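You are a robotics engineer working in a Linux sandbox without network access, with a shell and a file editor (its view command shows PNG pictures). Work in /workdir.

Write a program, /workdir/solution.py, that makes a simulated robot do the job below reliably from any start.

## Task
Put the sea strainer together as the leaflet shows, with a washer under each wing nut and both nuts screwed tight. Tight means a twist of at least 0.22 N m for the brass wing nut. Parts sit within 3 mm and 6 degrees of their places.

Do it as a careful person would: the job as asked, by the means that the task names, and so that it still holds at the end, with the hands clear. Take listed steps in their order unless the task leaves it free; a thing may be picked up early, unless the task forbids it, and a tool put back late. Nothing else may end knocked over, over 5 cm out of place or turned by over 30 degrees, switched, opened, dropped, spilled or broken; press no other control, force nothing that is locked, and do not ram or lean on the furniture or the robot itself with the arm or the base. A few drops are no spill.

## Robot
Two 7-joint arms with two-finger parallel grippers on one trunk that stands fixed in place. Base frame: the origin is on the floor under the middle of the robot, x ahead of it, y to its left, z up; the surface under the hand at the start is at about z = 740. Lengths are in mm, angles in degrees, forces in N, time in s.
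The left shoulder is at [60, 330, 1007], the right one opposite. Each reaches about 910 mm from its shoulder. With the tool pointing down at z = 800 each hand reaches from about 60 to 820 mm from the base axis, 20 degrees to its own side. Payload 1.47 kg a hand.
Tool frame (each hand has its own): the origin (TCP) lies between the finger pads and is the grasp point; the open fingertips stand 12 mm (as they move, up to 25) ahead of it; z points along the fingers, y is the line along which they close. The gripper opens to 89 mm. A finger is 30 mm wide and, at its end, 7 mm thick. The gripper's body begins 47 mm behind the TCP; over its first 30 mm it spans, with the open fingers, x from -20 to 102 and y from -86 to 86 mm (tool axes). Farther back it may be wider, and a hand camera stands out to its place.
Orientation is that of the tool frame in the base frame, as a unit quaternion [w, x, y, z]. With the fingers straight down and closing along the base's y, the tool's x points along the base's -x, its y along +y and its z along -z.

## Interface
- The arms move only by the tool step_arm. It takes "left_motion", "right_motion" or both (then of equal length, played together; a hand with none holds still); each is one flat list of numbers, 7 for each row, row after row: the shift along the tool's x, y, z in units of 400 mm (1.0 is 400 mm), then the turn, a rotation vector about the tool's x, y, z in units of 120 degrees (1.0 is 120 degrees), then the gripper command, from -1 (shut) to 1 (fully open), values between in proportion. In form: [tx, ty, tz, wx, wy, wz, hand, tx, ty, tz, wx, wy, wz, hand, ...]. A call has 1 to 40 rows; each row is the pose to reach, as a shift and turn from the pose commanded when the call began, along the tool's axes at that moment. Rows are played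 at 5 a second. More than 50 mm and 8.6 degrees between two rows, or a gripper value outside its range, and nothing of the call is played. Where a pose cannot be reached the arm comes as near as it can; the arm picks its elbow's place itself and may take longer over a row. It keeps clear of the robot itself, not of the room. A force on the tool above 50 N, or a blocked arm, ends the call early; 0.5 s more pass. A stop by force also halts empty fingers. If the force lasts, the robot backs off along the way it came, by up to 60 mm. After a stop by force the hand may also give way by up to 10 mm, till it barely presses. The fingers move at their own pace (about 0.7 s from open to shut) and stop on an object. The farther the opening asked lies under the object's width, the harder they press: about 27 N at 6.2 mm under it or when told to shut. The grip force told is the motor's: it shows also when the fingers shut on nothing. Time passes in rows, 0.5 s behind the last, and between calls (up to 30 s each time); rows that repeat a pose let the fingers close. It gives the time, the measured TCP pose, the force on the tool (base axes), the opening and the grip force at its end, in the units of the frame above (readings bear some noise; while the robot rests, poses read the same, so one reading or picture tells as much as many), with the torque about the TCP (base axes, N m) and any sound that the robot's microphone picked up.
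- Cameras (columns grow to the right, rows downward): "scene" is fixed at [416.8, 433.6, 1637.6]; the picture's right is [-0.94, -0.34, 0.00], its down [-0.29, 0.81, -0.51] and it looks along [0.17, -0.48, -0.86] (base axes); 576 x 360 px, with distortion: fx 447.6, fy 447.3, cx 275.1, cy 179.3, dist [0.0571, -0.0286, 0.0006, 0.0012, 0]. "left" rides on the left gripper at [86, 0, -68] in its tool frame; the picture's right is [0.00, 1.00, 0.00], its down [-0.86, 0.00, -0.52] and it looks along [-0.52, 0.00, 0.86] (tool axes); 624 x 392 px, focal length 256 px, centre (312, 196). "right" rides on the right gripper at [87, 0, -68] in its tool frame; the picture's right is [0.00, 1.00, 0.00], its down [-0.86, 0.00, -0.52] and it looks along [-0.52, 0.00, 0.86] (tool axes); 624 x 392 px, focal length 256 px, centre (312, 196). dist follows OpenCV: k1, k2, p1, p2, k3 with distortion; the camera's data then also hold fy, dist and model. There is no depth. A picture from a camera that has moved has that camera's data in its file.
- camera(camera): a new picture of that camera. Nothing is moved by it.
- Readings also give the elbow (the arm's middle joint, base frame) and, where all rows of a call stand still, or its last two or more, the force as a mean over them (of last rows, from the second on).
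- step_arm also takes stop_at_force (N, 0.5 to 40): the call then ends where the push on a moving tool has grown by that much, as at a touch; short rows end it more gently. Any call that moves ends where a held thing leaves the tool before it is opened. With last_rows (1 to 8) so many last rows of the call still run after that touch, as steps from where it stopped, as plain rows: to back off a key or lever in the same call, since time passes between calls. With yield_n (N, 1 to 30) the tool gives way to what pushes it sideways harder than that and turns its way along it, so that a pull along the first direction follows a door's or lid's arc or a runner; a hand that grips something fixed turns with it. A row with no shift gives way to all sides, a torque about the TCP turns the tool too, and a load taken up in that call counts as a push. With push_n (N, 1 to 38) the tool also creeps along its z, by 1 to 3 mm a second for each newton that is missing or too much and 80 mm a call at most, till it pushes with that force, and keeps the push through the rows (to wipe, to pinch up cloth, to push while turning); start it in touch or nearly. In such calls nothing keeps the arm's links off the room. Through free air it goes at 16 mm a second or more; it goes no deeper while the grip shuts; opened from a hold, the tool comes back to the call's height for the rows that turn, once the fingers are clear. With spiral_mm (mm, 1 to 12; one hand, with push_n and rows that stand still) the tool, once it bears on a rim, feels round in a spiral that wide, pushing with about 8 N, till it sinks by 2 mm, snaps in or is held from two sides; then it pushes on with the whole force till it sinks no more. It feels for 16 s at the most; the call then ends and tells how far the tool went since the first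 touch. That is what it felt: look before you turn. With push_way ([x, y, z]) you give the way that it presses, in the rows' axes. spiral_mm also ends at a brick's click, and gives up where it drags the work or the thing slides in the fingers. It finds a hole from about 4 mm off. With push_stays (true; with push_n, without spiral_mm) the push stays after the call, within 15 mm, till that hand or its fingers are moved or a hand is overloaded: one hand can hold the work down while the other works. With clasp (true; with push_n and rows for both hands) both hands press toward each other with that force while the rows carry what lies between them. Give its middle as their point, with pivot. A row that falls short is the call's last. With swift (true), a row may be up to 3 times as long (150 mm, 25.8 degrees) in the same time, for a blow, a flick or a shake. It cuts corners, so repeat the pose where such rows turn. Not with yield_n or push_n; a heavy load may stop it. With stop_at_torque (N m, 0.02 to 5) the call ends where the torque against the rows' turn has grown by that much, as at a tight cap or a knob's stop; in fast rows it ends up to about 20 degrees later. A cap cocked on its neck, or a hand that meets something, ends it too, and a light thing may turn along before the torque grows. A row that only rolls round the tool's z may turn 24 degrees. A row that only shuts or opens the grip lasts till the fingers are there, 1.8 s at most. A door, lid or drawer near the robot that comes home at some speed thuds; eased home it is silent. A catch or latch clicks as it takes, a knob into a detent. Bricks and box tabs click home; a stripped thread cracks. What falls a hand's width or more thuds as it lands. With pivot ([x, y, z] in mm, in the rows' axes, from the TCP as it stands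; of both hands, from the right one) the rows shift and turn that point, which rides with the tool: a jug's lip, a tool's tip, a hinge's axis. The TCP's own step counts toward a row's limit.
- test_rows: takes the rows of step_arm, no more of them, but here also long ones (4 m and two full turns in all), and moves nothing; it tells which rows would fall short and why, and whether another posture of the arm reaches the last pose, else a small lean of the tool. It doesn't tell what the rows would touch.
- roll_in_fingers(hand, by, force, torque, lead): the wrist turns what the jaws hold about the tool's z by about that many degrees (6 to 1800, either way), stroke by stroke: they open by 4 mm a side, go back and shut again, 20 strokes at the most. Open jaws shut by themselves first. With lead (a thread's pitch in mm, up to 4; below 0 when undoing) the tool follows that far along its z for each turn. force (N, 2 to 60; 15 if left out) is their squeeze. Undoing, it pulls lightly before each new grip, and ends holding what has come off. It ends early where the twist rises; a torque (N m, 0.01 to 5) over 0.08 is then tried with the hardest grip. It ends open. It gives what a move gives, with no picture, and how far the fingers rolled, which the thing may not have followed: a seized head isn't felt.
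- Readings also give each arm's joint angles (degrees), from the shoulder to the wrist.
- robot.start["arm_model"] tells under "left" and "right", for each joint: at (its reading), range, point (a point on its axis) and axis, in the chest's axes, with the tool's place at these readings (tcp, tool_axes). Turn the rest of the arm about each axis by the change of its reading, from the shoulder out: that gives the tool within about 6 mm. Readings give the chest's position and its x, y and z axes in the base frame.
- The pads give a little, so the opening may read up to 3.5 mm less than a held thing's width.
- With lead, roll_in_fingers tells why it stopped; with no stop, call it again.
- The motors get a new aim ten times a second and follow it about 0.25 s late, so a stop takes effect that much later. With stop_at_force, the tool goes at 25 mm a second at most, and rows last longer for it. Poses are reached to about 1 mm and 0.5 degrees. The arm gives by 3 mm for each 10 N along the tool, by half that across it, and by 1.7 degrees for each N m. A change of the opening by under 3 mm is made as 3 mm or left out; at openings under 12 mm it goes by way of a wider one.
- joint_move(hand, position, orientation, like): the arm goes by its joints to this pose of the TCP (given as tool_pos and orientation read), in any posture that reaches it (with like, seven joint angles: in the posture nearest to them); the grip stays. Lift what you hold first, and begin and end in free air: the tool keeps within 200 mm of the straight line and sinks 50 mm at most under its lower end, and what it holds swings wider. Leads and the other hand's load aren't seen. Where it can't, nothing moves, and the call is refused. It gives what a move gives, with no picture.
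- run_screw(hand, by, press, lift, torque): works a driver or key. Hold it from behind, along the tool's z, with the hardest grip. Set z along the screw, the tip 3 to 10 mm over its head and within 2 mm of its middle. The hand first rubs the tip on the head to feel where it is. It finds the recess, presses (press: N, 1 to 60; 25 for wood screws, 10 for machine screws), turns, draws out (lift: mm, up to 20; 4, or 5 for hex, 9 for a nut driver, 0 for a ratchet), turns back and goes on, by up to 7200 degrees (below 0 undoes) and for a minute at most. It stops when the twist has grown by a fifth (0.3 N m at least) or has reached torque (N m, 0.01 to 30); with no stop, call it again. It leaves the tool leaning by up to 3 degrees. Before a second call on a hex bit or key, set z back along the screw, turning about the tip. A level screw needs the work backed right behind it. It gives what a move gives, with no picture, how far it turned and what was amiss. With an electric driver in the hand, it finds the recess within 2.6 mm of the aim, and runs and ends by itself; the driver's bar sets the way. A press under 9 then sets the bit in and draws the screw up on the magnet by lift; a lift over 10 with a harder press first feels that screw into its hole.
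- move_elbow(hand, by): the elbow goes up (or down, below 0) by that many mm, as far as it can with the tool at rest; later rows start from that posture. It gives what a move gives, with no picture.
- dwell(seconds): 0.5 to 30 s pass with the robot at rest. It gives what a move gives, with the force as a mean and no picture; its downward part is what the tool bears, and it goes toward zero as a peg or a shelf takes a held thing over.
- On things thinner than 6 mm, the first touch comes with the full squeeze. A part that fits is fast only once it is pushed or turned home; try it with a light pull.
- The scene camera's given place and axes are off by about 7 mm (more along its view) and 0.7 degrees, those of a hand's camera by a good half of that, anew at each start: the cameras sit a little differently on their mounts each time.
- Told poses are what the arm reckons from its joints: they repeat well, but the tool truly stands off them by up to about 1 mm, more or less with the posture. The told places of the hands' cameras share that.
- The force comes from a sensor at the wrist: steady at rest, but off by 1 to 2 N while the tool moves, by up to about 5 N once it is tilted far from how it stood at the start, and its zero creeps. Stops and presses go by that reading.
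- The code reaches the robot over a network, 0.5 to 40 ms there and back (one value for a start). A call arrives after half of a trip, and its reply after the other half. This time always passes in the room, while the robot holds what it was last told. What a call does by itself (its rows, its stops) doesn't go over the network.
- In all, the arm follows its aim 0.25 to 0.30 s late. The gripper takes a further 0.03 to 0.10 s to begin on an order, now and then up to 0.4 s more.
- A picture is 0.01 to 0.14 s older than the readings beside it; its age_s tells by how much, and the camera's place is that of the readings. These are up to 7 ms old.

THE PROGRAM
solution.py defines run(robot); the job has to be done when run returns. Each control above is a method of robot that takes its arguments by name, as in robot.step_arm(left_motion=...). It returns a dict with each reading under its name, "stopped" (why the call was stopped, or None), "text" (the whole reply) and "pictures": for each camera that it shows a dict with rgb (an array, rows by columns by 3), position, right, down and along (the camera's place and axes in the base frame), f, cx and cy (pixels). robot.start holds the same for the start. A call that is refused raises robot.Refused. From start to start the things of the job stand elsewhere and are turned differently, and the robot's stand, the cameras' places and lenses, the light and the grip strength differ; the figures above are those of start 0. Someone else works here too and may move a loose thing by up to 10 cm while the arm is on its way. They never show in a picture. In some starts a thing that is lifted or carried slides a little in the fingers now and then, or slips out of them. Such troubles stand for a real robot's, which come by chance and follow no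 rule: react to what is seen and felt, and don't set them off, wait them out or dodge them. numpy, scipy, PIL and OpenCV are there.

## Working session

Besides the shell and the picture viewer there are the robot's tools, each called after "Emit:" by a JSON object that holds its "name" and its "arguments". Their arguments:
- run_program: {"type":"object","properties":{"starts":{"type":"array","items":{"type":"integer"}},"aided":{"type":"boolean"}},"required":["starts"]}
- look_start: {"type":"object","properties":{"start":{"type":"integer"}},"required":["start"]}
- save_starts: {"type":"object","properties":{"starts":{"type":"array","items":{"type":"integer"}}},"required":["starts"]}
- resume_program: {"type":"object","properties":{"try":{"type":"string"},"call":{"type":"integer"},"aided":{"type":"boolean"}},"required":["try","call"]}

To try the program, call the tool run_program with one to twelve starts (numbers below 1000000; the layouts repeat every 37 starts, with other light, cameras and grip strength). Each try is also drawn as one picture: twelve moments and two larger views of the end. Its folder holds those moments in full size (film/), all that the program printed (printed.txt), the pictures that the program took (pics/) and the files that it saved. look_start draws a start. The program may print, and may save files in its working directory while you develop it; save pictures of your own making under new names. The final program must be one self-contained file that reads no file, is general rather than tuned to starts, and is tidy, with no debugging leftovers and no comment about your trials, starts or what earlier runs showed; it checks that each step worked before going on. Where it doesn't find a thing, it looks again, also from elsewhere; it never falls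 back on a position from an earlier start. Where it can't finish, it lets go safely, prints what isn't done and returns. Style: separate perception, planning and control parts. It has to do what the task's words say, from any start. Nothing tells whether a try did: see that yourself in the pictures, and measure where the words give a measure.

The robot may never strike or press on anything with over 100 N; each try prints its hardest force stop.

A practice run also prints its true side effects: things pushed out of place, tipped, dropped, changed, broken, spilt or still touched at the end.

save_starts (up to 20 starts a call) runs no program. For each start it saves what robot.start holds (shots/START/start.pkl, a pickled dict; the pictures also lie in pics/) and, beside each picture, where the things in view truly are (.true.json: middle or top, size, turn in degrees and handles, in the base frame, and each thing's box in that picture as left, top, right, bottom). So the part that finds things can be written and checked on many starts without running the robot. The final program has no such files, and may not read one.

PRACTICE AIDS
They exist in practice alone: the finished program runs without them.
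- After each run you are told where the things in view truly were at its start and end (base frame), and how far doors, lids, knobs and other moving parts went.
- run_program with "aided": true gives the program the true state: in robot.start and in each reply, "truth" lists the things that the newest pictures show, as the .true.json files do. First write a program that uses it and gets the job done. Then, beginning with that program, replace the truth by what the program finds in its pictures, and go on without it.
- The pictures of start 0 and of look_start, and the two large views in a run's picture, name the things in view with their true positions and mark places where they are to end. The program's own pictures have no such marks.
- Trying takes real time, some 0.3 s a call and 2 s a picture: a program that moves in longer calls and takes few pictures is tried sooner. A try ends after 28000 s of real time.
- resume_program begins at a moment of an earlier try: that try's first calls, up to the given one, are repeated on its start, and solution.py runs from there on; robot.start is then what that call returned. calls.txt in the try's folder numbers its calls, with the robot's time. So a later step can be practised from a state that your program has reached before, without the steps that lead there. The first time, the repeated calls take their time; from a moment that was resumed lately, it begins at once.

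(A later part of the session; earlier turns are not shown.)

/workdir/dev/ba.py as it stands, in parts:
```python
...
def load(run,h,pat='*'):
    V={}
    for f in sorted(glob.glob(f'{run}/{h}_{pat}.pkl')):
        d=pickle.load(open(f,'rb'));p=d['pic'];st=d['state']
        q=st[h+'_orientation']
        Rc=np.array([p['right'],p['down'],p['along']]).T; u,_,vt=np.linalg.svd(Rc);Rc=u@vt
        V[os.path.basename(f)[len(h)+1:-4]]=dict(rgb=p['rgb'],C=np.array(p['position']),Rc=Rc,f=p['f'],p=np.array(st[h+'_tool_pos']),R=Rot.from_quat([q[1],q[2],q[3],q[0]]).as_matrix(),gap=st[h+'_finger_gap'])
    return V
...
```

```bash
cd /workdir; cat src/p4_ctl.py; cat dev/hook.py; cat build.py; cat dev/ut.py; cat dev/show.py
```

```text
# ======================================================================================
# Control: one arm
# ======================================================================================

class Setback(Exception):
    """A step did not go as planned; it may be tried again."""


class Unfinished(Exception):
    """The job cannot be taken any further."""


Load = namedtuple("Load", "part grip width")


class Arm:
    """Plays moves on one arm and keeps its last readings, its commanded pose and what it holds."""

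    def __init__(self, robot, hand, camera):
        self.robot, self.hand, self.camera = robot, hand, camera
        self.readings = robot.start
        self.aim, self.gap_aim = self.tool, FULLY_OPEN
        self.load = None
        self.parked = False

    def _reading(self, name):
        return np.array(self.readings[f"{self.hand}_{name}"], float)

    @property
    def tool(self):
        w, x, y, z = self._reading("orientation")
        return pose(Rotation.from_quat([x, y, z, w]).as_matrix(), self._reading("tool_pos"))

    @property
    def gap(self):
        return float(self._reading("finger_gap"))

    @property
    def squeeze(self):
        return float(self._reading("grip_force"))

    @property
    def force(self):
        return self._reading("force")

    @property
    def twist(self):
        """The torque that works against a clockwise turn about the upright."""
        return float(self._reading("torque")[2])

    @property
    def roll(self):
        """The commanded roll, on the same winding as the wrist's last joint."""
        wound = self._reading("joint angles")[6] + 168.0
        return wound + wrap(roll_of(self.hand, self.aim) - wound)

    def view(self, picture=None):
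        picture = picture or self.robot.camera(camera=self.hand)["pictures"][self.hand]
        return View(picture, self.camera, self.tool, self.gap)

    def _rows(self, tools, gaps):
        rows, turned = [], np.zeros(3)
        for tool, gap in zip(tools, gaps):
            step = inverse(self.aim) @ tool
            vector = rotation_vector(step)
            way = unit(vector if norm(vector) > 1e-6 else turned)
            turned = min((vector + laps * 360 * way for laps in (0, 1, -1)), key=lambda option: norm(option - turned))
            rows += [*(step[:3, 3] / 400), *(turned / 120), np.clip(gap / 44.5 - 1, -1, 1)]
        return {f"{self.hand}_motion": [float(value) for value in rows]}

    def _steps(self, legs, pace):
        """Cuts legs, each a list of poses, into rows of even length."""
        rows, last = [], self.aim
        for leg in legs:
            knots = [last] + list(leg)
            moves = [(b[:3, 3] - a[:3, 3], rotation_vector(inverse(a) @ b)) for a, b in zip(knots, knots[1:])]
            ends = np.cumsum([max(norm(way) / pace, norm(vector) / 8.0, 1e-9) for way, vector in moves])
            if ends[-1] > 1e-3:
                count = int(np.ceil(ends[-1]))
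                for mark in np.interp(np.linspace(0, ends[-1], count + 1)[1:], np.r_[0, ends], np.arange(len(knots))):
                    i = min(int(mark), len(moves) - 1)
                    rows.append(shift(*moves[i][0] * (mark - i)) @ knots[i] @ turn(*moves[i][1] * (mark - i)))
            last = knots[-1]
        return rows or [last]

    def play(self, tools, **options):
        """Plays rows; returns whether a touch or a twist that was asked to end them did so."""
        self.parked = False
        resumed = 0
        while tools:
            chunk = tools[:40 if norm(rotation_vector(inverse(self.aim) @ tools[:21][-1])) < 80 or len(tools) < 21 else 20]
            self.readings = self.robot.step_arm(**self._rows(chunk, [self.gap_aim] * len(chunk)), **options)
            stop = self.readings["stopped"]
            self.aim = self.tool if stop else chunk[-1]
            if stop and "left the tool" in stop:
                if self.load and not self.holds():
                    raise Setback(f"the {self.load.part.kind} slipped out of the fingers")
                resumed += 1
                if resumed > 6:
                    raise Setback("the hand keeps stopping")
                reached = np.argmin([norm(tool[:3, 3] - self.aim[:3, 3]) + norm(rotation_vector(inverse(tool) @ self.aim))
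                                     for tool in chunk])
                tools = self._steps([[tools[reached]]], 25.0) + tools[reached + 1:]
            elif stop and "amount asked" in stop:
                return True
            elif stop:
                raise Setback(f"the {self.hand} arm was stopped: {stop}")
            else:
                tools = tools[len(chunk):]
        return False

    def holds(self):
        return self.gap > 0.5 * self.load.width and self.squeeze > 0.3

    def reaches(self, legs):
        rows = self._steps(legs, 150.0)
        rows = rows[::-max(len(rows) // 12, 1)][::-1]
        return "fall short" not in self.robot.test_rows(**self._rows(rows, [self.gap_aim] * len(rows)))["text"]

    def follow(self, legs, pace=45.0):
        goal = legs[-1][-1]
        self.play(self._steps(legs, pace))
        miss = inverse(goal) @ self.tool
        if norm(miss[:3, 3]) > 8 or norm(rotation_vector(miss)) > 5:
            self.aim = goal
            raise Setback(f"the {self.hand} arm fell short of its pose")

    def move(self, goal, pace=25.0):
        self.follow([[goal]], pace)

    def lower(self, goal, force=4.0, pace=2.5, last=4.0):
        """Goes straight to a pose, the last millimetres very slowly; returns whether it touched on the way."""
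        way = goal[:3, 3] - self.aim[:3, 3]
        rows = self._steps([[shift(*-unit(way) * min(last, norm(way))) @ goal]], pace)
        count = int(np.ceil(min(last, norm(way)) / 0.9))
        rows += [shift(*(rows[-1][:3, 3] - goal[:3, 3]) * share) @ goal for share in np.linspace(1, 0, count + 1)[1:]]
        return self.play(rows, stop_at_force=force)

    def set_gap(self, gap):
        self.gap_aim = gap
        self.play([self.aim] * 2)

    def press(self, tools, force, **options):
        """Plays rows while pressing straight down."""
        way = [float(value) for value in -self.aim[2, :3]]
        self.play(tools, push_n=force, push_way=way, **options)
        self.aim = shift(z=-0.3 * force) @ self.tool

    def spin_rows(self, angle, pace, sink=0.0):
        count = int(np.ceil(abs(angle) / pace))
        return [self.aim @ shift(z=sink * share) @ turn(z=angle * share) for share in np.linspace(0, 1, count + 1)[1:]]
# ---- development hook (not part of the final program) ----
import pickle as _pk, time as _time, traceback as _tb, os as _os, copy as _copy
np.set_printoptions(precision=1, suppress=True, linewidth=200)
_KIND={'strainer basket':'basket','lid seal':'seal','clear lid':'lid','lid yoke':'yoke','steel washer':'washer','brass wing nut':'nut'}
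class _S: n=0; calls=0; truth=[]; job=None; t0=_time.time(); views=[]
def _p(*a): print(f'[{_S.calls}]',*a)
def _f(T): return f"{T[:3,3]} hd{float(heading_of(T)):.0f} ln{float(lean_of(T)):.0f}"
def _terr(kind,P):
    T=[t for t in _S.truth if _KIND.get(t['name'])==kind]
    m=apply(P,SHAPES[kind].middle);s=f'{m} tl{tilt(P):.0f}'
    if not T: return s
    t=min(T,key=lambda t:norm(m-t['centre']))
    yaw=bearing(P[:3,0])+(90 if kind in('yoke','basket') else 0)
    return s+f" | err{m-t['centre']} tl{t['tilt']}"+(f" dyaw{wrap(yaw-t['yaw'],180):.1f}" if kind in('yoke','basket','nut') else '')
class _Robot:
    def __init__(s,r): s._r=r; s.start=r.start; s.Refused=r.Refused
    def __getattr__(s,name):
        f=getattr(s._r,name)
        def g(**k):
            r=f(**k);_S.calls+=1
            if name=='camera': _S.truth=r.get('truth') or []
            else:
                x=[l for l in r['text'].split('\n') if l.startswith(('heard','the right tool went','the left tool went')) or 'fall short' in l]
                if r.get('stopped') and 'amount asked' not in r['stopped']: x.append('STOP '+r['stopped'])
                if x: _p('   ',' / '.join(x)[:260])
            return r
        return g
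def _wrap(cls,name,after=None,before=None):
    f=getattr(cls,name)
    def g(s,*a,**k):
        if before: before(s,*a,**k)
        r=f(s,*a,**k)
        if after: after(r,s,*a,**k)
        return r
    setattr(cls,name,g)
def _flush():
    for v,d in _S.views:
        d['models']=_S.job.world.models() if _S.job else []; d['corr']=v.camera.correction; d['cal']=v.camera.calibrated; d['tint']=v.camera.table_colour
        _pk.dump(d,open(f"w{v.n:03d}.pkl",'wb'))
    _S.views=[]
_view=Arm.view
def _v(s,picture=None):
    _flush()
    pic=picture or s.robot.camera(camera=s.hand)['pictures'][s.hand]
    v=_view(s,pic);v.n=_S.n;_S.n+=1
    _S.views.append((v,dict(pic=pic,hand=s.hand,tool=s.tool,gap=s.gap,truth=_S.truth,before=_S.job.world.models() if _S.job else [],load=s.load and (s.load.part.kind,s.load.grip),call=_S.calls)));return v
Arm.view=_v
def _snap(job,tag):
    _flush();_p('==',tag,'clock',max(a.readings['clock'] for a in job.arms.values()),'real %.0f'%(_time.time()-_S.t0),'cpu %.0f'%_time.process_time())
def _surv(r,s):
    w=s.world;_p('body',w.body[:3,3],'%.2f'%bearing(w.body[:3,0]),[(c.correction[:3,3],rotation_vector(c.correction).round(2).tolist()) for c in w.cameras.values()])
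    _S.truth=list({(t['name'],tuple(t.get('centre',[0]))):t for t in s.arms['left'].robot.start.get('truth',[])}.values())
    for p in w.parts: _p('  ',p.kind,'MISSING' if p.pose is None else '%.2f '%p.score+_terr(p.kind,p.pose))
    np.savez_compressed('ground.npz',h=w.ground.height,s=w.ground.smooth,v=w.ground.viewed)
_wrap(Job,'survey',_surv)
_wrap(Job,'install',before=lambda s,*a:_snap(s,f'install {a}'))
_wrap(Job,'screw',before=lambda s,*a:_snap(s,f'screw {a}'))
_wrap(Job,'take',before=lambda s,p:_p('take',f'v{_S.n-1}',p.hand,_f(p.tool),'seats' if p.seats else 'DETOUR','c%.0f'%p.cost,'sc%.2f'%p.part.score,_terr(p.part.kind,p.part.pose)))
_wrap(World,'in_hand',lambda r,s,part,v,grip:_p('  held',f'v{v.n}','%.2f/%.1f'%(r.score,r.seen),'slid',(inverse(v.tool)@r.pose)[:3,3]-grip[:3,3],rotation_vector(inverse(v.tool)@r.pose@inverse(grip)),_terr(part.kind,r.pose)))
_wrap(World,'on_seat',lambda r,s,part,vs,g:_p('  on_seat',f'v{vs[-1].n}','%.2f/%.1f'%(r[0].score,r[0].seen),r[1][:3,3],_terr(part.kind,r[0].pose)))
_wrap(Job,'insert',lambda r,s,arm,tool:_p('  insert',r,_f(tool),'off',arm.tool[:3,3]-tool[:3,3],'F',arm.force,'gap',arm.gap))
_wrap(Job,'let_go',before=lambda s,arm,*a:_p('  let_go',_f(arm.tool),'gap',arm.gap,'F',arm.force))
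_wrap(Job,'stroke',lambda r,s,arm,nut,ang,tw,pace:r is not None and _p('  stroke stop %.3f'%r,'of',tw,'roll %.0f'%arm.roll))
_wrap(Job,'study',before=lambda s,p:_p('  study',p.kind))
_wrap(Part,'forget',before=lambda s:_p('  lost',s.kind,f'v{_S.n-1}',s.last_place))
_run=run
def run(robot):
    init=Job.__init__
    def i2(s,r): init(s,r);_S.job=s
    Job.__init__=i2
    try: _run(_Robot(robot))
    except Exception: print(_tb.format_exc())
    _snap(_S.job,'end')
import glob,sys
s=''.join(open(f).read() for f in sorted(glob.glob('/workdir/src/p*.py')))
open('/workdir/dev/sol.py','w').write(s)
for f in sys.argv[1:]:
    if f!='final': s+='\n\n'+open(f).read()
if sys.argv[1:]: open('/workdir/solution.py','w').write(s)
import sys,pickle,json,glob,time,os; sys.path[:0]=['/workdir/dev']
from sol import *
np.set_printoptions(precision=1,suppress=True,linewidth=200)
KIND={'strainer basket':'basket','lid seal':'seal','clear lid':'lid','lid yoke':'yoke','steel washer':'washer','brass wing nut':'nut'}
def toolpose(st,h):
    q=st[h+'_orientation'];return pose(Rotation.from_quat([q[1],q[2],q[3],q[0]]).as_matrix(),st[h+'_tool_pos'])
def draw(view,models,scale=1.5,txt=None):
    im=cv2.resize(view.rgb[...,::-1].astype(np.uint8),None,fx=scale,fy=scale,interpolation=cv2.INTER_CUBIC)
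    lab=paint(view,models,(-.5+.5/scale,)*2,np.array(im.shape[1::-1]),scale)
    e=(lab!=np.roll(lab,1,0))|(lab!=np.roll(lab,1,1));im[e]=(0,0,255)
    f=cv2.resize(view.fingers.astype(np.uint8),im.shape[1::-1]);im[(f!=np.roll(f,1,0))|(f!=np.roll(f,1,1))]=(0,255,0)
    if txt: cv2.putText(im,txt,(4,16),0,.55,(255,0,255),2)
    return im
def sheet(ims,cols,out='/workdir/v/m.png'):
    ims=list(ims)
    while len(ims)%cols: ims.append(ims[0]*0)
    cv2.imwrite(out,np.vstack([np.hstack(ims[i:i+cols]) for i in range(0,len(ims),cols)]))
def mid(k,P): return apply(P,SHAPES[k].middle)
def rundir(tag): return sorted(glob.glob(f'/workdir/runs/{tag}*'))[-1]
def loadview(run,n,cam=None):
    d=pickle.load(open(f'{rundir(run)}/w{n:03d}.pkl','rb'))
    if cam is None:
        cam=Camera();cam.correction=d['corr'];cam.calibrated=d['cal'];cam.table_colour=d['tint']
    v=View(d['pic'],cam,d['tool'],d['gap']);v.d=d;v.n=n;return v
def terr(kind,P,truth):
    T=[t for t in truth if KIND.get(t['name'])==kind];m=mid(kind,P);s=f'{m} tl{tilt(P):.0f}'
    if not T: return s
    t=min(T,key=lambda t:norm(m-t['centre']));yaw=bearing(P[:3,0])+(90 if kind in('yoke','basket') else 0)
    return s+f" | err{m-t['centre']} tl{t['tilt']}"+(f" dyaw{wrap(yaw-t['yaw'],180):.1f}" if kind in('yoke','basket','nut') else '')
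# show.py run cols scale n... ; suffix r = raw, z = zoom on the middle
from ut import *
run,cols,sc=sys.argv[1],int(sys.argv[2]),float(sys.argv[3]);ims=[]
for a in sys.argv[4:]:
    n=int(a.rstrip('rzb'));v=loadview(run,n);M=[] if 'r' in a else v.d['before' if 'b' in a else 'models']
    if 'z' in a:
        im=draw(v,M,2*sc);h,w=im.shape[:2];im=im[int(h*.27):,w//4:][:int(392*sc),:int(624*sc)].copy();cv2.putText(im,a,(4,16),0,.55,(255,0,255),2)
    else: im=draw(v,M,sc,f"{a} {v.d['hand']} c{v.d['call']}")[:int(392*sc),:int(624*sc)]
    ims.append(im)
sheet(ims,cols)
```

```bash
cd /workdir; cat src/p5_job.py
```

```text
# ======================================================================================
# The job
# ======================================================================================

TIGHT_TWIST, SNUG_TWIST = 0.32, 0.14
FORK_GAP, FORK_CLEAR_GAP, FORK_PLAY = 13.0, 49.0, 17.0


class Job:
    def __init__(self, robot):
        self.world = World()
        self.arms = {hand: Arm(robot, hand, self.world.cameras[hand]) for hand in HANDS}
        self.first_views = {hand: arm.view(robot.start["pictures"][hand]) for hand, arm in self.arms.items()}
        self.tight = set()

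    # ---- getting about ----

    def travel(self, arm, goal, gap=None):
        """Takes a hand to a pose over all obstacles; returns False, without moving it, if it cannot get there."""
        for other in self.arms.values():
            if other is not arm:
                self.park(other)
        return self._go(arm, goal, gap)

    def _go(self, arm, goal, gap):
        load = arm.load and apply(arm.load.grip, SHAPES[arm.load.part.kind].points)
        space = Space(self.world, arm.load and arm.load.part)
        legs = route(arm.hand, arm.aim, arm.roll, goal, space, arm.gap, load)
        if legs and gap is not None and abs(gap - arm.gap_aim) > 1:
            risen = legs[0][0]
            legs = route(arm.hand, risen, arm.roll, goal, space, gap)
            legs = legs and [[risen]] + legs
            if not legs or not arm.reaches(legs):
                return False
            if norm(legs[1][0][:3, 3] - arm.aim[:3, 3]) > 2:
                arm.follow(legs[:2])
            arm.gap_aim, legs = gap, legs[2:]
        elif not legs or not arm.reaches(legs):
            return False
        arm.follow(legs, 30.0 if arm.load else 45.0)
        return True

    def park(self, arm):
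        """Takes a hand out of the other's way, to its own side."""
        if arm.parked:
            return
        spot = (300.0, 430.0 * SIDE[arm.hand], TABLE_Z + Ground.TALLEST + 55)
        rolls = (np.clip(arm.roll, 60, 280), 130.0)
        if not any(self._go(arm, tool_pose(arm.hand, spot, roll), FULLY_OPEN) for roll in rolls):
            raise Setback(f"the {arm.hand} arm found no way aside")
        arm.parked = True

    def hand_cost(self, hand, tools):
        arm = self.arms[hand]
        return 6.0 * arm.parked + 0.03 * abs(roll_of(hand, tools) - arm.roll)

    # ---- looking ----

    def look(self, arm):
        view = arm.view()
        if arm.load:
            arm.load.part.pose = view.tool @ arm.load.grip
        self.world.update(view)
        return view

    def view_of(self, point, distance, hands=HANDS, roll=None, aside=0.0):
        """Brings a camera to look at a point; returns its arm, or None."""
        space = Space(self.world)
        options = [(cost + 8 * self.arms[hand].parked, hand, tool) for hand in hands for cost, tool in
                   viewpoints(hand, point, distance, space, self.arms[hand].roll if roll is None else roll, aside)[:3]]
        for _, hand, tool in sorted(options, key=lambda option: option[0]):
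            if self.travel(self.arms[hand], tool, FULLY_OPEN):
                return self.arms[hand]
        return None

    def survey(self):
        """Finds the body, learns from it how each camera sits, and takes stock of the bench."""
        world = self.world
        for view in self.first_views.values():
            world.spot_body(view)
        for point in self.search_points():
            if world.body_rating > 0.3:
                break
            arm = self.view_of(point, 330.0)
            if arm:
                world.spot_body(arm.view())
        if world.body is None:
            raise Unfinished("the strainer's body was not found")
        poses, views = [], []
        for hand in HANDS:
            own = []
            for roll, distance, aside in ((45, 240, 0), (125, 170, 70), (215, 200, -80), (295, 120, 0), (170, 260, 40)):
                if self.view_of(apply(world.body, (0, 0, 80)), distance, [hand], roll, aside):
                    own.append(self.arms[hand].view())
                    world.spot_body(own[-1])
                if len(own) == 4:
                    break
            poses.append(calibrate(own, world.body, []) if own else None)
            views += own
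        if any(place is None for place in poses):
            raise Unfinished("the cameras could not be calibrated on the body")
        step = inverse(poses[0]) @ poses[1]
        world.body = poses[0] @ shift(*step[:3, 3] / 2) @ turn(z=wrap(rotation_vector(step)[2], 180) / 2)
        for view in list(self.first_views.values()) + views:
            world.update(view)

    def search_points(self):
        points = [np.array([x, y, TABLE_Z]) for x in (420.0, 620.0, 820.0) for y in (-440.0, -220.0, 0.0, 220.0, 440.0)]
        return sorted(points, key=lambda point: (point[1] > 0, norm(point - (620, 0, TABLE_Z))))

    def find(self, kind):
        """The loose parts of a kind whose places are known; searches the bench while there are none."""
        world = self.world

        def known():
            return [part for part in world.parts if part.kind == kind and part.state == LOOSE and part.pose is not None]

        hints = [part.last_place for part in world.parts
                 if part.kind == kind and part.state == LOOSE and part.last_place is not None]
        looks = [((*hint[:2], TABLE_Z + 60 * world.by_body(hint)), 170.0, roll) for hint in hints for roll in (None, 110, 290)]
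        looks += [(apply(world.body @ turn(z=angle), (90, 0, 20)), 150.0, None) for angle in range(45, 360, 90)]
        for roll in (60, 240):
            looks += [(point, 210.0, roll) for point in self.search_points()]
        for count, (point, distance, roll) in enumerate(looks):
            if known():
                break
            if count == len(looks) // 2:
                world.ruled_out.clear()
            arm = self.view_of(point, distance, roll=roll)
            if arm:
                self.look(arm)
        if not known():
            raise Unfinished(f"no {kind} was found")
        return known()

    # ---- taking and putting down ----

    def approach(self, kind, stud):
        """Brings a hand over a part, looking and planning anew as it nears; returns the plan."""
        last, stage = None, 0
        for _ in range(9):
            options = sorted((plan for part in self.find(kind) for plan in plans(self.world, part, stud, self.hand_cost)[:4]),
                             key=lambda plan: plan.cost - 25 * self._continues(plan, last))
            if stage == 2 and options and self._continues(options[0], last):
                return options[0]
            stage = min(stage, 1) if options and last and options[0].hand == last.hand and norm(
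                options[0].part.middle - last.tool[:3, 3]) < 130 else 0
            for plan in options:
                top = apply(plan.part.pose, SHAPES[kind].points)[:, 2].max()
                height = top + (105.0, 52.0)[stage] - plan.tool[2, 3]
                space, arm = Space(self.world), self.arms[plan.hand]
                over = shift(z=max(height, 25.0)) @ plan.tool
                over = shift(z=max(8 - space.clearance(plan.hand, over, FULLY_OPEN), 0)) @ over
                if self.travel(arm, over, FULLY_OPEN):
                    break
                plan.part.failed_grips.append(plan.tool)
            else:
                self.study(self.find(kind)[0])
                last, stage = None, 0
                continue
            self.look(arm)
            last, stage = plan, stage + 1
        raise Setback(f"no hand got a good way to the {kind}")

    @staticmethod
    def _continues(plan, last):
        if last is None or plan.hand != last.hand:
            return False
        step = inverse(last.tool) @ plan.tool
        return bool(norm(step[:3, 3]) < 9 and norm(rotation_vector(step)) < 12)

    def study(self, part):
        """Looks at a part and what surrounds it from two sides."""
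        point = part.middle
        for roll in (80, 260):
            arm = self.view_of(point, 150.0, roll=roll)
            if arm:
                self.look(arm)

    def take(self, plan):
        """Grips a part, lifts it a little and finds how it sits in the fingers."""
        arm, part, pinch = self.arms[plan.hand], plan.part, plan.pinch
        top = apply(part.pose, SHAPES[part.kind].points)[:, 2].max()
        tips = apply(plan.tool, box_points(finger_boxes(pinch.opening)[::4], 40.0))[:, 2].min()
        arm.gap_aim = pinch.opening
        arm.follow([[shift(z=arm.aim[2, 3] - plan.tool[2, 3]) @ plan.tool], [shift(z=max(top + 5 - tips, 6)) @ plan.tool]], 12.0)
        to_table = tips < TABLE_Z + 1.5
        arm.lower(shift(z=-2.5 * to_table) @ plan.tool, last=6.0 if to_table else 2.0)
        short = arm.tool[2, 3] - plan.tool[2, 3]
        part.failed_grips.append(plan.tool)
        if short > max(pinch.depth - 1.5, 2.5):
            raise Setback(f"a finger met something over the {part.kind}")
        arm.set_gap(0.0)
        width = arm.gap
        if abs(width - pinch.width) > 4.5 and not (part.kind == "nut" and 12 < width < 43):
            arm.set_gap(pinch.opening)
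            part.views = []
            raise Setback(f"the fingers did not close on the {part.kind}")
        off = inverse(arm.tool) @ plan.tool
        part.state = HELD
        arm.load = Load(part, shift(off[0, 3], 0, off[2, 3]) @ inverse(plan.tool) @ part.pose, width)
        arm.move(shift(z=16 + max(-Space(self.world, part).clearance(
            arm.hand, arm.aim, width, apply(arm.load.grip, SHAPES[part.kind].points)), 0)) @ arm.aim, 8.0)
        self.check_load(arm)
        part.failed_grips.clear()

    def check_load(self, arm):
        """Makes sure that the hand still holds its part and measures how; returns the view."""
        part = arm.load.part
        if not arm.holds():
            raise Setback(f"the {part.kind} slipped out of the fingers")
        view = arm.view()
        found = self.world.in_hand(part, view, arm.load.grip)
        if found.score > 0.35:
            arm.load = arm.load._replace(grip=inverse(view.tool) @ found.pose)
        part.put(view.tool @ arm.load.grip)
        return view

    def let_go(self, arm, by=14.0):
        """Opens the fingers; the part is then taken to be where it was held."""
        part, grip, width = arm.load
        arm.load, part.state = None, LOOSE
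        part.put(arm.tool @ grip)
        arm.set_gap(min(max(width, arm.gap) + by, FULLY_OPEN))

    def set_down(self, arm, stud):
        """Stands the held part on a free spot, as upright as the hand can."""
        part, grip, _ = arm.load
        for tool in itertools.islice(set_down_tools(self.world, part, stud, grip, arm.gap, arm.hand), 0, 40, 2):
            if self.travel(arm, shift(z=18) @ tool):
                break
        else:
            raise Setback(f"no free spot was in reach for the {part.kind}")
        arm.lower(shift(z=-8) @ tool, force=3.0, pace=1.6, last=1.0)
        self.let_go(arm, 16.0)
        if tilt(part.pose) < 40:
            part.put(shift(*part.pose[:2, 3], TABLE_Z) @ turn(*swing(part.pose[:3, 2], UP)) @ pose(part.pose[:3, :3]))
        arm.move(shift(z=45) @ arm.aim @ shift(z=-12), 12.0)

    def recover(self):
        """After a setback: frees the hands, and forgets the place of a part that fell."""
        for arm in self.arms.values():
            if arm.load and arm.holds():
                try:
                    self.set_down(arm, None)
                except Setback:
                    pass
            if arm.load and not arm.holds():
                part, grip, width = arm.load
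                arm.load = None
                part.put(arm.tool @ grip)
                part.forget()
                arm.set_gap(min(width + 16, FULLY_OPEN))
            if arm.load:
                raise Unfinished(f"the {arm.load.part.kind} could not be put down")

    # ---- putting a part in its place ----

    def line_up(self, arm, stud):
        """Holds the part over its seat; returns the tool pose that seats it, or None if the hand cannot."""
        world, part = self.world, arm.load.part
        rise = shift(z=HOVER_HEIGHT - SEAT_HEIGHT[part.kind] - RELEASE_HEIGHT.get(part.kind, 0.0))
        goal, offset = None, np.eye(4)
        for _ in range(5):
            def nearness(tools):
                return (0.03 if goal is None else 0.5) * abs(roll_of(arm.hand, tools) - arm.roll)

            tool, _ = best_seat_tool(world, Space(world, part), part.kind, stud, arm.load.grip, arm.gap + 10, arm.hand, nearness)
            if tool is None:
                return None
            tool = offset @ tool
            if goal is None:
                if not self.travel(arm, rise @ tool):
                    return None
            else:
                step = inverse(rise @ goal) @ rise @ tool
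                if norm(step[:3, 3]) < 2.5 and norm(rotation_vector(step)) < 2.5:
                    return tool
                arm.follow([[shift(z=4) @ rise @ tool], [rise @ tool]], 12.0)
            goal = tool
            offset = world.body_in(self.check_load(arm)) @ inverse(world.body)
        return goal

    def insert(self, arm, tool):
        """Lowers the held part to its seat, feeling for the way in if it catches; returns whether it got there."""
        kind = arm.load.part.kind
        entry = shift(z={"basket": 22.0, "seal": 7.0, "lid": 12.0}.get(kind, STUD_TOP + 2.5 - SEAT_HEIGHT[kind]
                                                                   - RELEASE_HEIGHT.get(kind, 0.0))) @ tool
        end = shift(z=0.0 if kind == "washer" else -3.0) @ tool
        allowed = {"yoke": 4.0, "washer": 5.0, "nut": 6.0}.get(kind, 3.0)
        arm.move(shift(z=arm.aim[2, 3] - tool[2, 3]) @ tool, 10.0)
        if not arm.lower(entry, pace=4.5, last=1.0):
            arm.lower(end, pace=1.5, last=1.0)
        if arm.tool[2, 3] - tool[2, 3] > allowed and kind != "seal":
            arm.press([arm.aim] * 5, 5.0, spiral_mm=3.0)
        return arm.tool[2, 3] - tool[2, 3] < allowed

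    def seat(self, arm, stud):
        """Puts the held part in its place; returns False if this grip does not allow it."""
        part = arm.load.part
        for _ in range(3):
            tool = self.line_up(arm, stud)
            if tool is None:
                return False
            if self.insert(arm, tool):
                break
            arm.move(shift(z=TABLE_Z + HOVER_HEIGHT + 4 - (arm.tool @ arm.load.grip)[2, 3]) @ arm.aim, 8.0)
            self.check_load(arm)
        else:
            raise Setback(f"the {part.kind} did not go into its place")
        if part.kind == "nut":
            arm.press(arm.spin_rows(min(200.0, self._spare_turn(arm)), 12.0), 4.0)
        self.let_go(arm, 10.0 if part.kind == "seal" else 14.0)
        self.confirm(arm, part, stud)
        return True

    @staticmethod
    def _spare_turn(arm):
        """How far the wrist can still turn clockwise."""
        return ROLL_RANGE[1] - arm.roll if arm.hand == "right" else arm.roll - ROLL_RANGE[0]

    def confirm(self, arm, part, stud):
        """Looks whether a part that was let go sits in its place."""
        world, kind = self.world, part.kind
        seat = world.seat(kind, stud)
        guess = seat @ turn(z=bearing((inverse(seat) @ part.pose)[:3, 0]))
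        if kind == "nut":
            guess = shift(z=part.pose[2, 3] - seat[2, 3]) @ guess
        arm.move(shift(z=30) @ arm.aim, 15.0)
        arm.set_gap(FULLY_OPEN if kind != "seal" else arm.gap_aim)
        part.stud, views = stud, []
        part.put(guess)
        for further in (False, True):
            if further and not self.view_of(seat[:3, 3], 70.0, [arm.hand], 80.0 if arm.roll > 170 else 260.0):
                break
            views.append(arm.view())
            found, offset = world.on_seat(part, views, guess)
            if found.score > 0.4 and self._sits(kind, offset) and (further or kind != "seal"):
                part.state = SEATED
                part.put(seat @ offset if kind == "nut" else guess)
                return
        part.stud = None
        if found.score > KEPT_SCORE:
            part.put(found.pose, found.score, views)
        else:
            part.forget()
        raise Setback(f"the {kind} does not sit in its place")

    @staticmethod
    def _sits(kind, offset):
        aside, high, lean = {"seal": (2.2, 1.6, 1.8), "nut": (2.0, 13.0, 12.0), "washer": (2.0, 6.0, 15.0)}.get(kind, (3.0, 2.5, 4.0))
        turned = abs(wrap(bearing(offset[:3, 0]), 180)) if kind == "basket" else 0.0
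        return norm(offset[:2, 3]) < aside and -3 < offset[2, 3] < high and tilt(offset) < lean and turned < 6

    def install(self, kind, stud=None):
        """Gets one part from wherever it lies into its place."""
        for _ in range(30):
            try:
                plan = self.approach(kind, stud)
                arm = self.arms[plan.hand]
                self.take(plan)
                if not (plan.seats and self.seat(arm, stud)):
                    self.set_down(arm, stud)
            except Setback as setback:
                print(f"Trying again: {setback}.")
                self.recover()
            if self.world.seated(kind, stud):
                return
        raise Unfinished(f"the {kind} could not be put in its place")

    # ---- screwing the nuts down ----

    def measure_nut(self, arm, nut):
        """Finds a nut's height and the bearing of its wings; returns its height over its seat."""
        seat = self.world.seat("nut", nut.stud)
        view = arm.view()
        found, offset = self.world.on_seat(nut, [view], nut.pose)
        if found.score < 0.5:
            found, offset = max((self.world.on_seat(nut, [view], nut.pose @ turn(z=yaw)) for yaw in range(0, 180, 30)),
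                                key=lambda result: result[0].score)
        if found.score > 0.35:
            nut.put(seat @ shift(z=offset[2, 3]) @ turn(z=bearing(offset[:3, 0])))
        return nut.pose[2, 3] - seat[2, 3]

    def straddle(self, nut):
        """Brings the open fingers down on both sides of a nut's wings; returns the arm."""
        arm = self.arms[seating_hand(self.world, "nut", nut.stud)]
        for height in (14.0, 0.0):
            first = stroke_rolls(arm.hand)[0]
            wings = SIDE[arm.hand] * (bearing(nut.pose[:3, 0]) - bearing(nut.pose[:3, 3] - SHOULDER[arm.hand]))
            tool = fork_tool(arm.hand, nut.pose, first + wrap(wings - first + 45 * SIDE[arm.hand], 180) - 45 * SIDE[arm.hand])
            if tool is None or not self.travel(arm, shift(z=14.0) @ tool, FORK_CLEAR_GAP):
                raise Setback("a wing nut is out of reach")
            if height:
                self.measure_nut(arm, nut)
            elif arm.lower(tool, force=6.0):
                raise Setback("a finger met something over a wing nut")
        return arm

    def stroke(self, arm, nut, angle, twist, pace):
        """Turns a nut between the half-closed fingers; returns the twist reached if that ended the turn."""
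        arm.set_gap(FORK_GAP)
        before, rest, roll = arm.aim, arm.twist, arm.roll
        stopped = arm.play(arm.spin_rows(angle + FORK_PLAY, pace, angle / 360 * THREAD_PITCH), stop_at_torque=twist)
        reached = arm.twist - rest
        turned = max(abs(arm.roll - roll) - FORK_PLAY, 0.0)
        nut.put(shift(z=-turned / 360 * THREAD_PITCH) @ nut.pose @ turn(z=-turned))
        back = turned + FORK_PLAY if stopped else 0.0
        wanted = shift(z=-turned / 360 * THREAD_PITCH) @ before @ turn(z=turned)
        if stopped:
            arm.move(wanted)
        arm.set_gap(FORK_CLEAR_GAP)
        arm.aim = arm.aim
        if self._spare_turn(arm) < 100:
            arm.play(arm.spin_rows(-180 - FORK_PLAY * (not stopped), 22.0))
        elif not stopped:
            arm.move(wanted)
        return reached if stopped else None

    def screw(self, stud, down_to, twist):
        """Screws a nut down till it is that near its seat or the twist is reached; returns whether it was."""
        nut = self.world.seated("nut", stud)
        arm = self.straddle(nut)
        height = self.measure_nut(arm, nut)
        for count in range(40):
            if height < down_to:
                return False
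            angle = min(self._spare_turn(arm) - FORK_PLAY - 25, 180.0 if count else 360.0)
            reached = self.stroke(arm, nut, angle, twist, 20.0 if height > 1.8 else 4.0)
            if reached is not None:
                return True
            height = self.measure_nut(arm, nut)
            arm.move(shift(z=fork_tool(arm.hand, nut.pose, 170.0)[2, 3] - arm.aim[2, 3]) @ arm.aim)
        raise Setback("a wing nut does not go down its stud")

    def fasten(self, studs):
        """Runs both nuts down, so that the yoke stays level, and then tightens them in turn."""
        first, second = studs
        self.screw(first, 1.2, SNUG_TWIST)
        self.install("nut", second)
        self.screw(second, -5.0, SNUG_TWIST)
        for stud in (first, second):
            if self.screw(stud, -5.0, TIGHT_TWIST):
                self.tight.add(stud)

    # ---- the whole ----

    def assemble(self):
        self.survey()
        for kind in ("basket", "seal", "lid", "yoke"):
            self.install(kind)
        studs = (1, -1)
        for stud in studs:
            self.install("washer", stud)
        self.install("nut", studs[0])
        self.fasten(studs)

    def withdraw(self):
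        self.recover()
        for arm in self.arms.values():
            self.park(arm)

    def left_undone(self):
        undone = [f"the {part.kind} is not in its place" for part in self.world.parts if part.state != SEATED]
        return undone + ["a wing nut is not tight"] * (2 - len(self.tight))


def run(robot):
    job = Job(robot)
    for step in (job.assemble, job.withdraw):
        try:
            step()
        except (Unfinished, Setback, robot.Refused) as trouble:
            print(f"Stopped: {trouble}.")
    undone = job.left_undone()
    print("Not done: " + "; ".join(undone) + "." if undone else "The strainer is put together and both nuts are tight.")
```

```bash
cd /workdir; cat runs/019_start7/printed.txt | head -60; ls runs/019_start7 | head -50; tail -8 runs/019_start7/calls.txt; sed -n 1,200p dev/dims2.py | head -120
```

```text
[28] body [569.7  10.1 740. ] -0.22 [(array([ 1.4,  0.8, -7.8]), [0.09, -0.12, 0.03]), (array([-1.1, -0. ,  1.8]), [0.22, -0.26, 0.18])]
[28]    yoke 0.84 [ 715.8 -204.2  742. ] tl6 | err[ 0.8 -1.2 -4. ] tl3 dyaw-0.1
[28]    lid 0.83 [500.1 171.8 755.8] tl1 | err[ 1.1  3.8 -2.2] tl0
[28]    basket 0.75 [412.2  -7.8 780.5] tl2 | err[-1.8  3.2 -2.5] tl0 dyaw-11.6
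[28]    seal 0.75 [592.3 317.1 743.8] tl7 | err[ 2.3  5.1 -5.2] tl8
[28]    nut 0.83 [ 528.4 -311.4  748.4] tl80 | err[-0.6  2.6 -0.6] tl90 dyaw-4.9
[28]    nut 0.83 [ 495.2 -149.8  746.7] tl91 | err[-0.8 -0.8 -2.3] tl90 dyaw-1.4
[28]    washer 0.89 [ 584.9 -142.3  747. ] tl2 | err[-0.1 -0.3 -2. ] tl0
[28]    washer 0.89 [ 584.6 -199.   746.3] tl2 | err[-0.4 -1.  -2.7] tl0
[28] == install ('basket',) clock 31.8 real 29 cpu 14
[46] take v15 right [440.6  60.9 836.4] hd-133 ln5 seats c1 sc0.48 [442.9  64.4 785.5] tl5 | err[-0.1  1.4  2.5] tl0 dyaw-0.9
[51]   held v16 0.69/0.7 slid [0.1 0.2 1.5] [-0.5  1.5 -0.5] [441.9  63.3 799.9] tl6 | err[-0.1  0.3  0.9] tl0 dyaw0.6
[54]   held v17 0.88/0.7 slid [-4.3 -0.5  1.1] [ 0.4 -3.7 -0.5] [570.    8.6 909.5] tl4 | err[-0.  -1.4 -0.5] tl6 dyaw1.2
[56]   held v18 0.89/0.7 slid [-0.5  0.3  0.1] [-0.1 -0.1 -0.7] [570.5   9.5 910.2] tl0 | err[-0.5 -1.5  0.2] tl3 dyaw1.2
[59]     STOP stopped in row 7 (right hand): the force on the tool changed by as much as was asked; the commanded pose now lies on the row's line, as far along as the tool got
Trying again: the right arm was stopped: stopped in row 7 (right hand): the force on the tool changed by as much as was asked; the commanded pose now lies on the row's line, as far along as the tool got.
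[62]     STOP stopped in row 13 (right hand): the force on the tool changed by as much as was asked; the commanded pose now lies on the row's line, as far along as the tool got
Stopped: the basket could not be put down.
[65]     STOP stopped in row 13 (right hand): the force on the tool changed by as much as was asked; the commanded pose now lies on the row's line, as far along as the tool got
Stopped: the basket could not be put down.
Not done: the yoke is not in its place; the lid is not in its place; the basket is not in its place; the seal is not in its place; the nut is not in its place; the nut is not in its place; the washer is not in its place; the washer is not in its place; a wing nut is not tight; a wing nut is not tight.
[65] == end clock 88.8 real 66 cpu 20
calls.txt
film
film.png
ground.npz
pics
printed.txt
solution.py
w000.pkl
w001.pkl
w002.pkl
w003.pkl
w004.pkl
w005.pkl
w006.pkl
w007.pkl
w008.pkl
w009.pkl
w010.pkl
w011.pkl
w012.pkl
w013.pkl
w014.pkl
w015.pkl
w016.pkl
w017.pkl
w018.pkl
58 76.2 s step_arm
59 78.1 s step_arm
60 78.2 s test_rows
61 81.4 s step_arm
62 84.5 s step_arm
63 84.5 s test_rows
64 85.5 s step_arm
65 88.8 s step_arm
from dims import *
R='005_start3'
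def body(pw,pl,pc,ph,br,fr,f1,lw,ll,lr,l0,l1,sy,sr,sh,bz,bz2,bl,brr,hr,hl,bx,by,bor,boh):
    S=prism(rectangle(pw,pl,pc),0,ph,BRONZE)+prism(circle(br),6,67,BRONZE,6)+ring(fr,35,70,f1,BRONZE)+ring(37,35,80,84,BRONZE,24)+prism(circle(39),67,70,BRONZE)
    for side,height in((1,bz),(-1,bz2)):
        o=shift(z=height)@turn(y=90*side)
        S+=prism(circle(brr,16),hl,bl,BRONZE,place=o)+prism(circle(hr,6),36,hl,BRONZE,place=o)+prism(rectangle(lw,44,lr)+(0,side*(ll-22)),l0,l1,BRONZE)+prism(circle(sr,12,(0,side*sy)),79,sh,STEEL,10)
        for x in(-bx,bx): S+=prism(circle(bor,6,(x,side*by)),ph,boh,STEEL)
    return Shape(S)
G=[([old(R,f'{h}_{n}',h) for n in [f'body{i}' for i in range(0,11)]+[f'side{i}' for i in range(4)]],shift(570.2,10.1,740)) for h in HANDS]
P=dims('body',body,dict(pw=90,pl=110,pc=4,ph=6,br=40,fr=48,f1=80,lw=24,ll=80,lr=10,l0=70,l1=79,sy=68,sr=4,sh=117.5,bz=49.5,bz2=29.5,bl=82,brr=12,hr=16.4,hl=51,bx=35,by=45,bor=5,boh=10),G,(2,2,.3,.1,.1,1),ks=(5,4,3,2,2))
ims=[crop(v,'body',p) for v,p in P[5:13:7]]
L=lambda *n:[old(R,'left_'+k,'left') for k in n];Rr=lambda *n:[old(R,'right_'+k,'right') for k in n]
def lid(rs,ro,z0,z1,rd,rt,h): return Shape(prism(circle(rs),0,z0,BLUE)+prism(circle(ro,40),z0,z1,BLUE)+prism(circle(rd),z1,h,BLUE,3,top=circle(rt)))
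P=dims('lid',lid,dict(rs=32,ro=46,z0=7,z1=13,rd=25,rt=25,h=36),[(L('lid0','lid1','lid2','lid3','seal1','seal3','basket0','basket2'),shift(359,149,740))],(2,2,.3,.1,.1,.01));ims+=[crop(P[5][0],'lid',P[5][1])]
P=dims('seal',lambda ro,ri,h:Shape(ring(ro,ri,0,h,BLACK,36)),dict(ro=46,ri=38,h=4.8),[(L('seal0','seal1','seal2','seal3'),shift(511,219,740))],(2,2,.3,.1,.1,.01));ims+=[crop(P[1][0],'seal',P[1][1])]
def yoke(ro,ri,h,w,hr):
    S=ring(ro,ri,0,h,BRONZE)
    for side in(1,-1):
        S+=ring(w,hr,0,h,BRONZE,16,(0,side*68))
        for x,y in(((-w,w),(29,63)),((-w,-5),(60,68)),((5,w),(60,68))): S.append((box(x,np.array(y)*side,(0,h))[0][0],BRONZE))
    return Shape(S)
P=dims('yoke',yoke,dict(ro=35,ri=28,h=8,w=12,hr=4.8),[(Rr('yoke0','yoke1','yoke2','wash2'),shift(657,-225,748)@turn(z=-7))],(2,2,1,.5,.5,2));ims+=[crop(P[1][0],'yoke',P[1][1])]
P=dims('washer',lambda ro,ri,h:Shape(ring(ro,ri,0,h,STEEL,18)),dict(ro=12,ri=4.75,h=2),[(Rr('yoke0','yoke1','wash0','wash2'),shift(585,-198,748)),(Rr('yoke1','wash0','wash2'),shift(585,-142,748))],(2,2,1,.1,.1,.01),ks=(3,3,2,2));ims+=[crop(P[2][0],'washer',P[2][1])]
W=[(7,2),(15.5,6),(18.7,14),(19.3,17.8),(17.8,20.5),(14,22),(10,19.7),(6.7,10)]
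def nut(r0,r1,h,t,**w):
    Wg=np.array([[w[f'x{i}'],w[f'z{i}']] for i in range(8)]);S=[]
    a,b,c=circle(r0,14),circle(r1,14),circle(3.8,14)
    for i in range(14): S+=prism(np.array([a[i-1],a[i],c[i],c[i-1]]),0,h,BRASS,top=np.array([b[i-1],b[i],c[i],c[i-1]]))
    for side in(1,-1): S+=prism(Wg*(side,1),-t/2,t/2,BRASS,place=turn(x=90))
    return Shape(S)
P=dims('nut',nut,dict(r0=9,r1=9,h=11,t=4,**{f'x{i}':w[0] for i,w in enumerate(W)},**{f'z{i}':w[1] for i,w in enumerate(W)}),[(Rr('nut0','nut1','nut2','nut3'),shift(429,-101,749)@turn(z=-169)@turn(x=90)@shift(z=-11))],(1,1,.3,2,2,2));ims+=[crop(P[i][0],'nut',P[i][1]) for i in(0,1)]
sheet(ims,4)
```

```bash
cd /workdir; python - <<'E'
import json
d=json.load(open('shots/7/pics/000_scene.true.json')) if False else None
import glob
f=sorted(glob.glob('shots/7/**/*.true.json',recursive=True));print(f)
for t in json.load(open(f[-1])) if isinstance(json.load(open(f[-1])),list) else json.load(open(f[-1])).get('things',[]): print(t)
for t in json.load(open(f[0])): print(t)
E
grep -h -o "stopped in row[^\"]*" runs/*/printed.txt | sed 's/row [0-9]*/row N/' | sort | uniq -c | sort -rn | head
```

```text
['shots/7/pics/000_left.true.json', 'shots/7/pics/000_right.true.json', 'shots/7/pics/000_scene.true.json']
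{'name': 'strainer basket', 'centre': [414.0, -11.0, 783.0], 'size': [67.0, 67.0, 86.0], 'yaw': -134.0, 'tilt': 0, 'foot_top_z': [740.0, 826.0], 'box': [306, 190, 337, 231]}
{'name': 'lid seal', 'centre': [590.0, 312.0, 749.0], 'size': [92.0, 92.0, 5.0], 'yaw': -90.0, 'tilt': 8, 'foot_top_z': [737.0, 760.0], 'box': [150, 290, 203, 339]}
{'name': 'clear lid', 'centre': [499.0, 168.0, 758.0], 'size': [92.0, 92.0, 36.0], 'yaw': -105.0, 'tilt': 0, 'foot_top_z': [740.0, 776.0], 'box': [230, 248, 277, 287]}
{'name': 'lid yoke', 'centre': [715.0, -203.0, 746.0], 'size': [160.0, 70.0, 8.0], 'yaw': -85.0, 'tilt': 3, 'foot_top_z': [740.0, 752.0], 'box': [220, 126, 247, 162]}
{'name': 'steel washer', 'centre': [585.0, -142.0, 749.0], 'size': [24.0, 24.0, 2.0], 'yaw': -90.0, 'tilt': 0, 'foot_top_z': [748.0, 750.0], 'box': [268, 163, 275, 169]}
{'name': 'steel washer', 'centre': [585.0, -198.0, 749.0], 'size': [24.0, 24.0, 2.0], 'yaw': -90.0, 'tilt': 0, 'foot_top_z': [748.0, 750.0], 'box': [273, 150, 283, 156]}
{'name': 'brass wing nut', 'centre': [496.0, -149.0, 749.0], 'size': [39.0, 18.0, 22.0], 'yaw': 44.0, 'tilt': 90, 'foot_top_z': [740.0, 758.0], 'box': [296, 168, 311, 178]}
{'name': 'brass wing nut', 'centre': [529.0, -314.0, 749.0], 'size': [39.0, 18.0, 22.0], 'yaw': 129.0, 'tilt': 90, 'foot_top_z': [740.0, 758.0], 'box': [306, 130, 316, 139]}
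time_s
things
     35 stopped in row N (right hand): the force on the tool changed by as much as was asked; the commanded pose now lies on the row's line, as far along as the tool got
     13 stopped in row N (right hand): the torque grew by the amount asked; the commanded pose is now the measured one']
     12 stopped in row N (right hand): the held thing left the tool; the commanded pose is now the measured one']
      4 stopped in row N (left hand): the force on the tool changed by as much as was asked; the commanded pose now lies on the row's line, as far along as the tool got
      3 stopped in row N (right hand): the held thing left the tool; the commanded pose is now the measured one ['stopped in row 2 (right hand): the held thing left the tool; the commanded pose is now the measured one']
      1 stopped in row N (right hand): the held thing left the tool; the commanded pose is now the measured one [([496.0, -238.0, 754.0], 44, [732.0, 775.0])]
      1 stopped in row N (right hand): the held thing left the tool; the commanded pose is now the measured one [([476.0, -250.0, 749.0], 90, [734.0, 763.0])]
      1 stopped in row N (right hand): the held thing left the tool; the commanded pose is now the measured one ['stopped in row 1 (right hand): the held thing left the tool; the commanded pose is now the measured one']
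      1 stopped in row N (right hand): the force on the tool passed its limit at 50 N (the readings are from after the stop); the commanded pose is now the measured one ['stops so far: 1, the hardest at 50 N', 'stopped in row 1 (right hand): the force on the tool passed its limit at 50 N (the readings are from after the stop); the commanded pose is now the measured one']
      1 stopped in row N (right hand): the force on the tool changed by as much as was asked; the commanded pose now lies on the row's line, as far along as the tool got.
```

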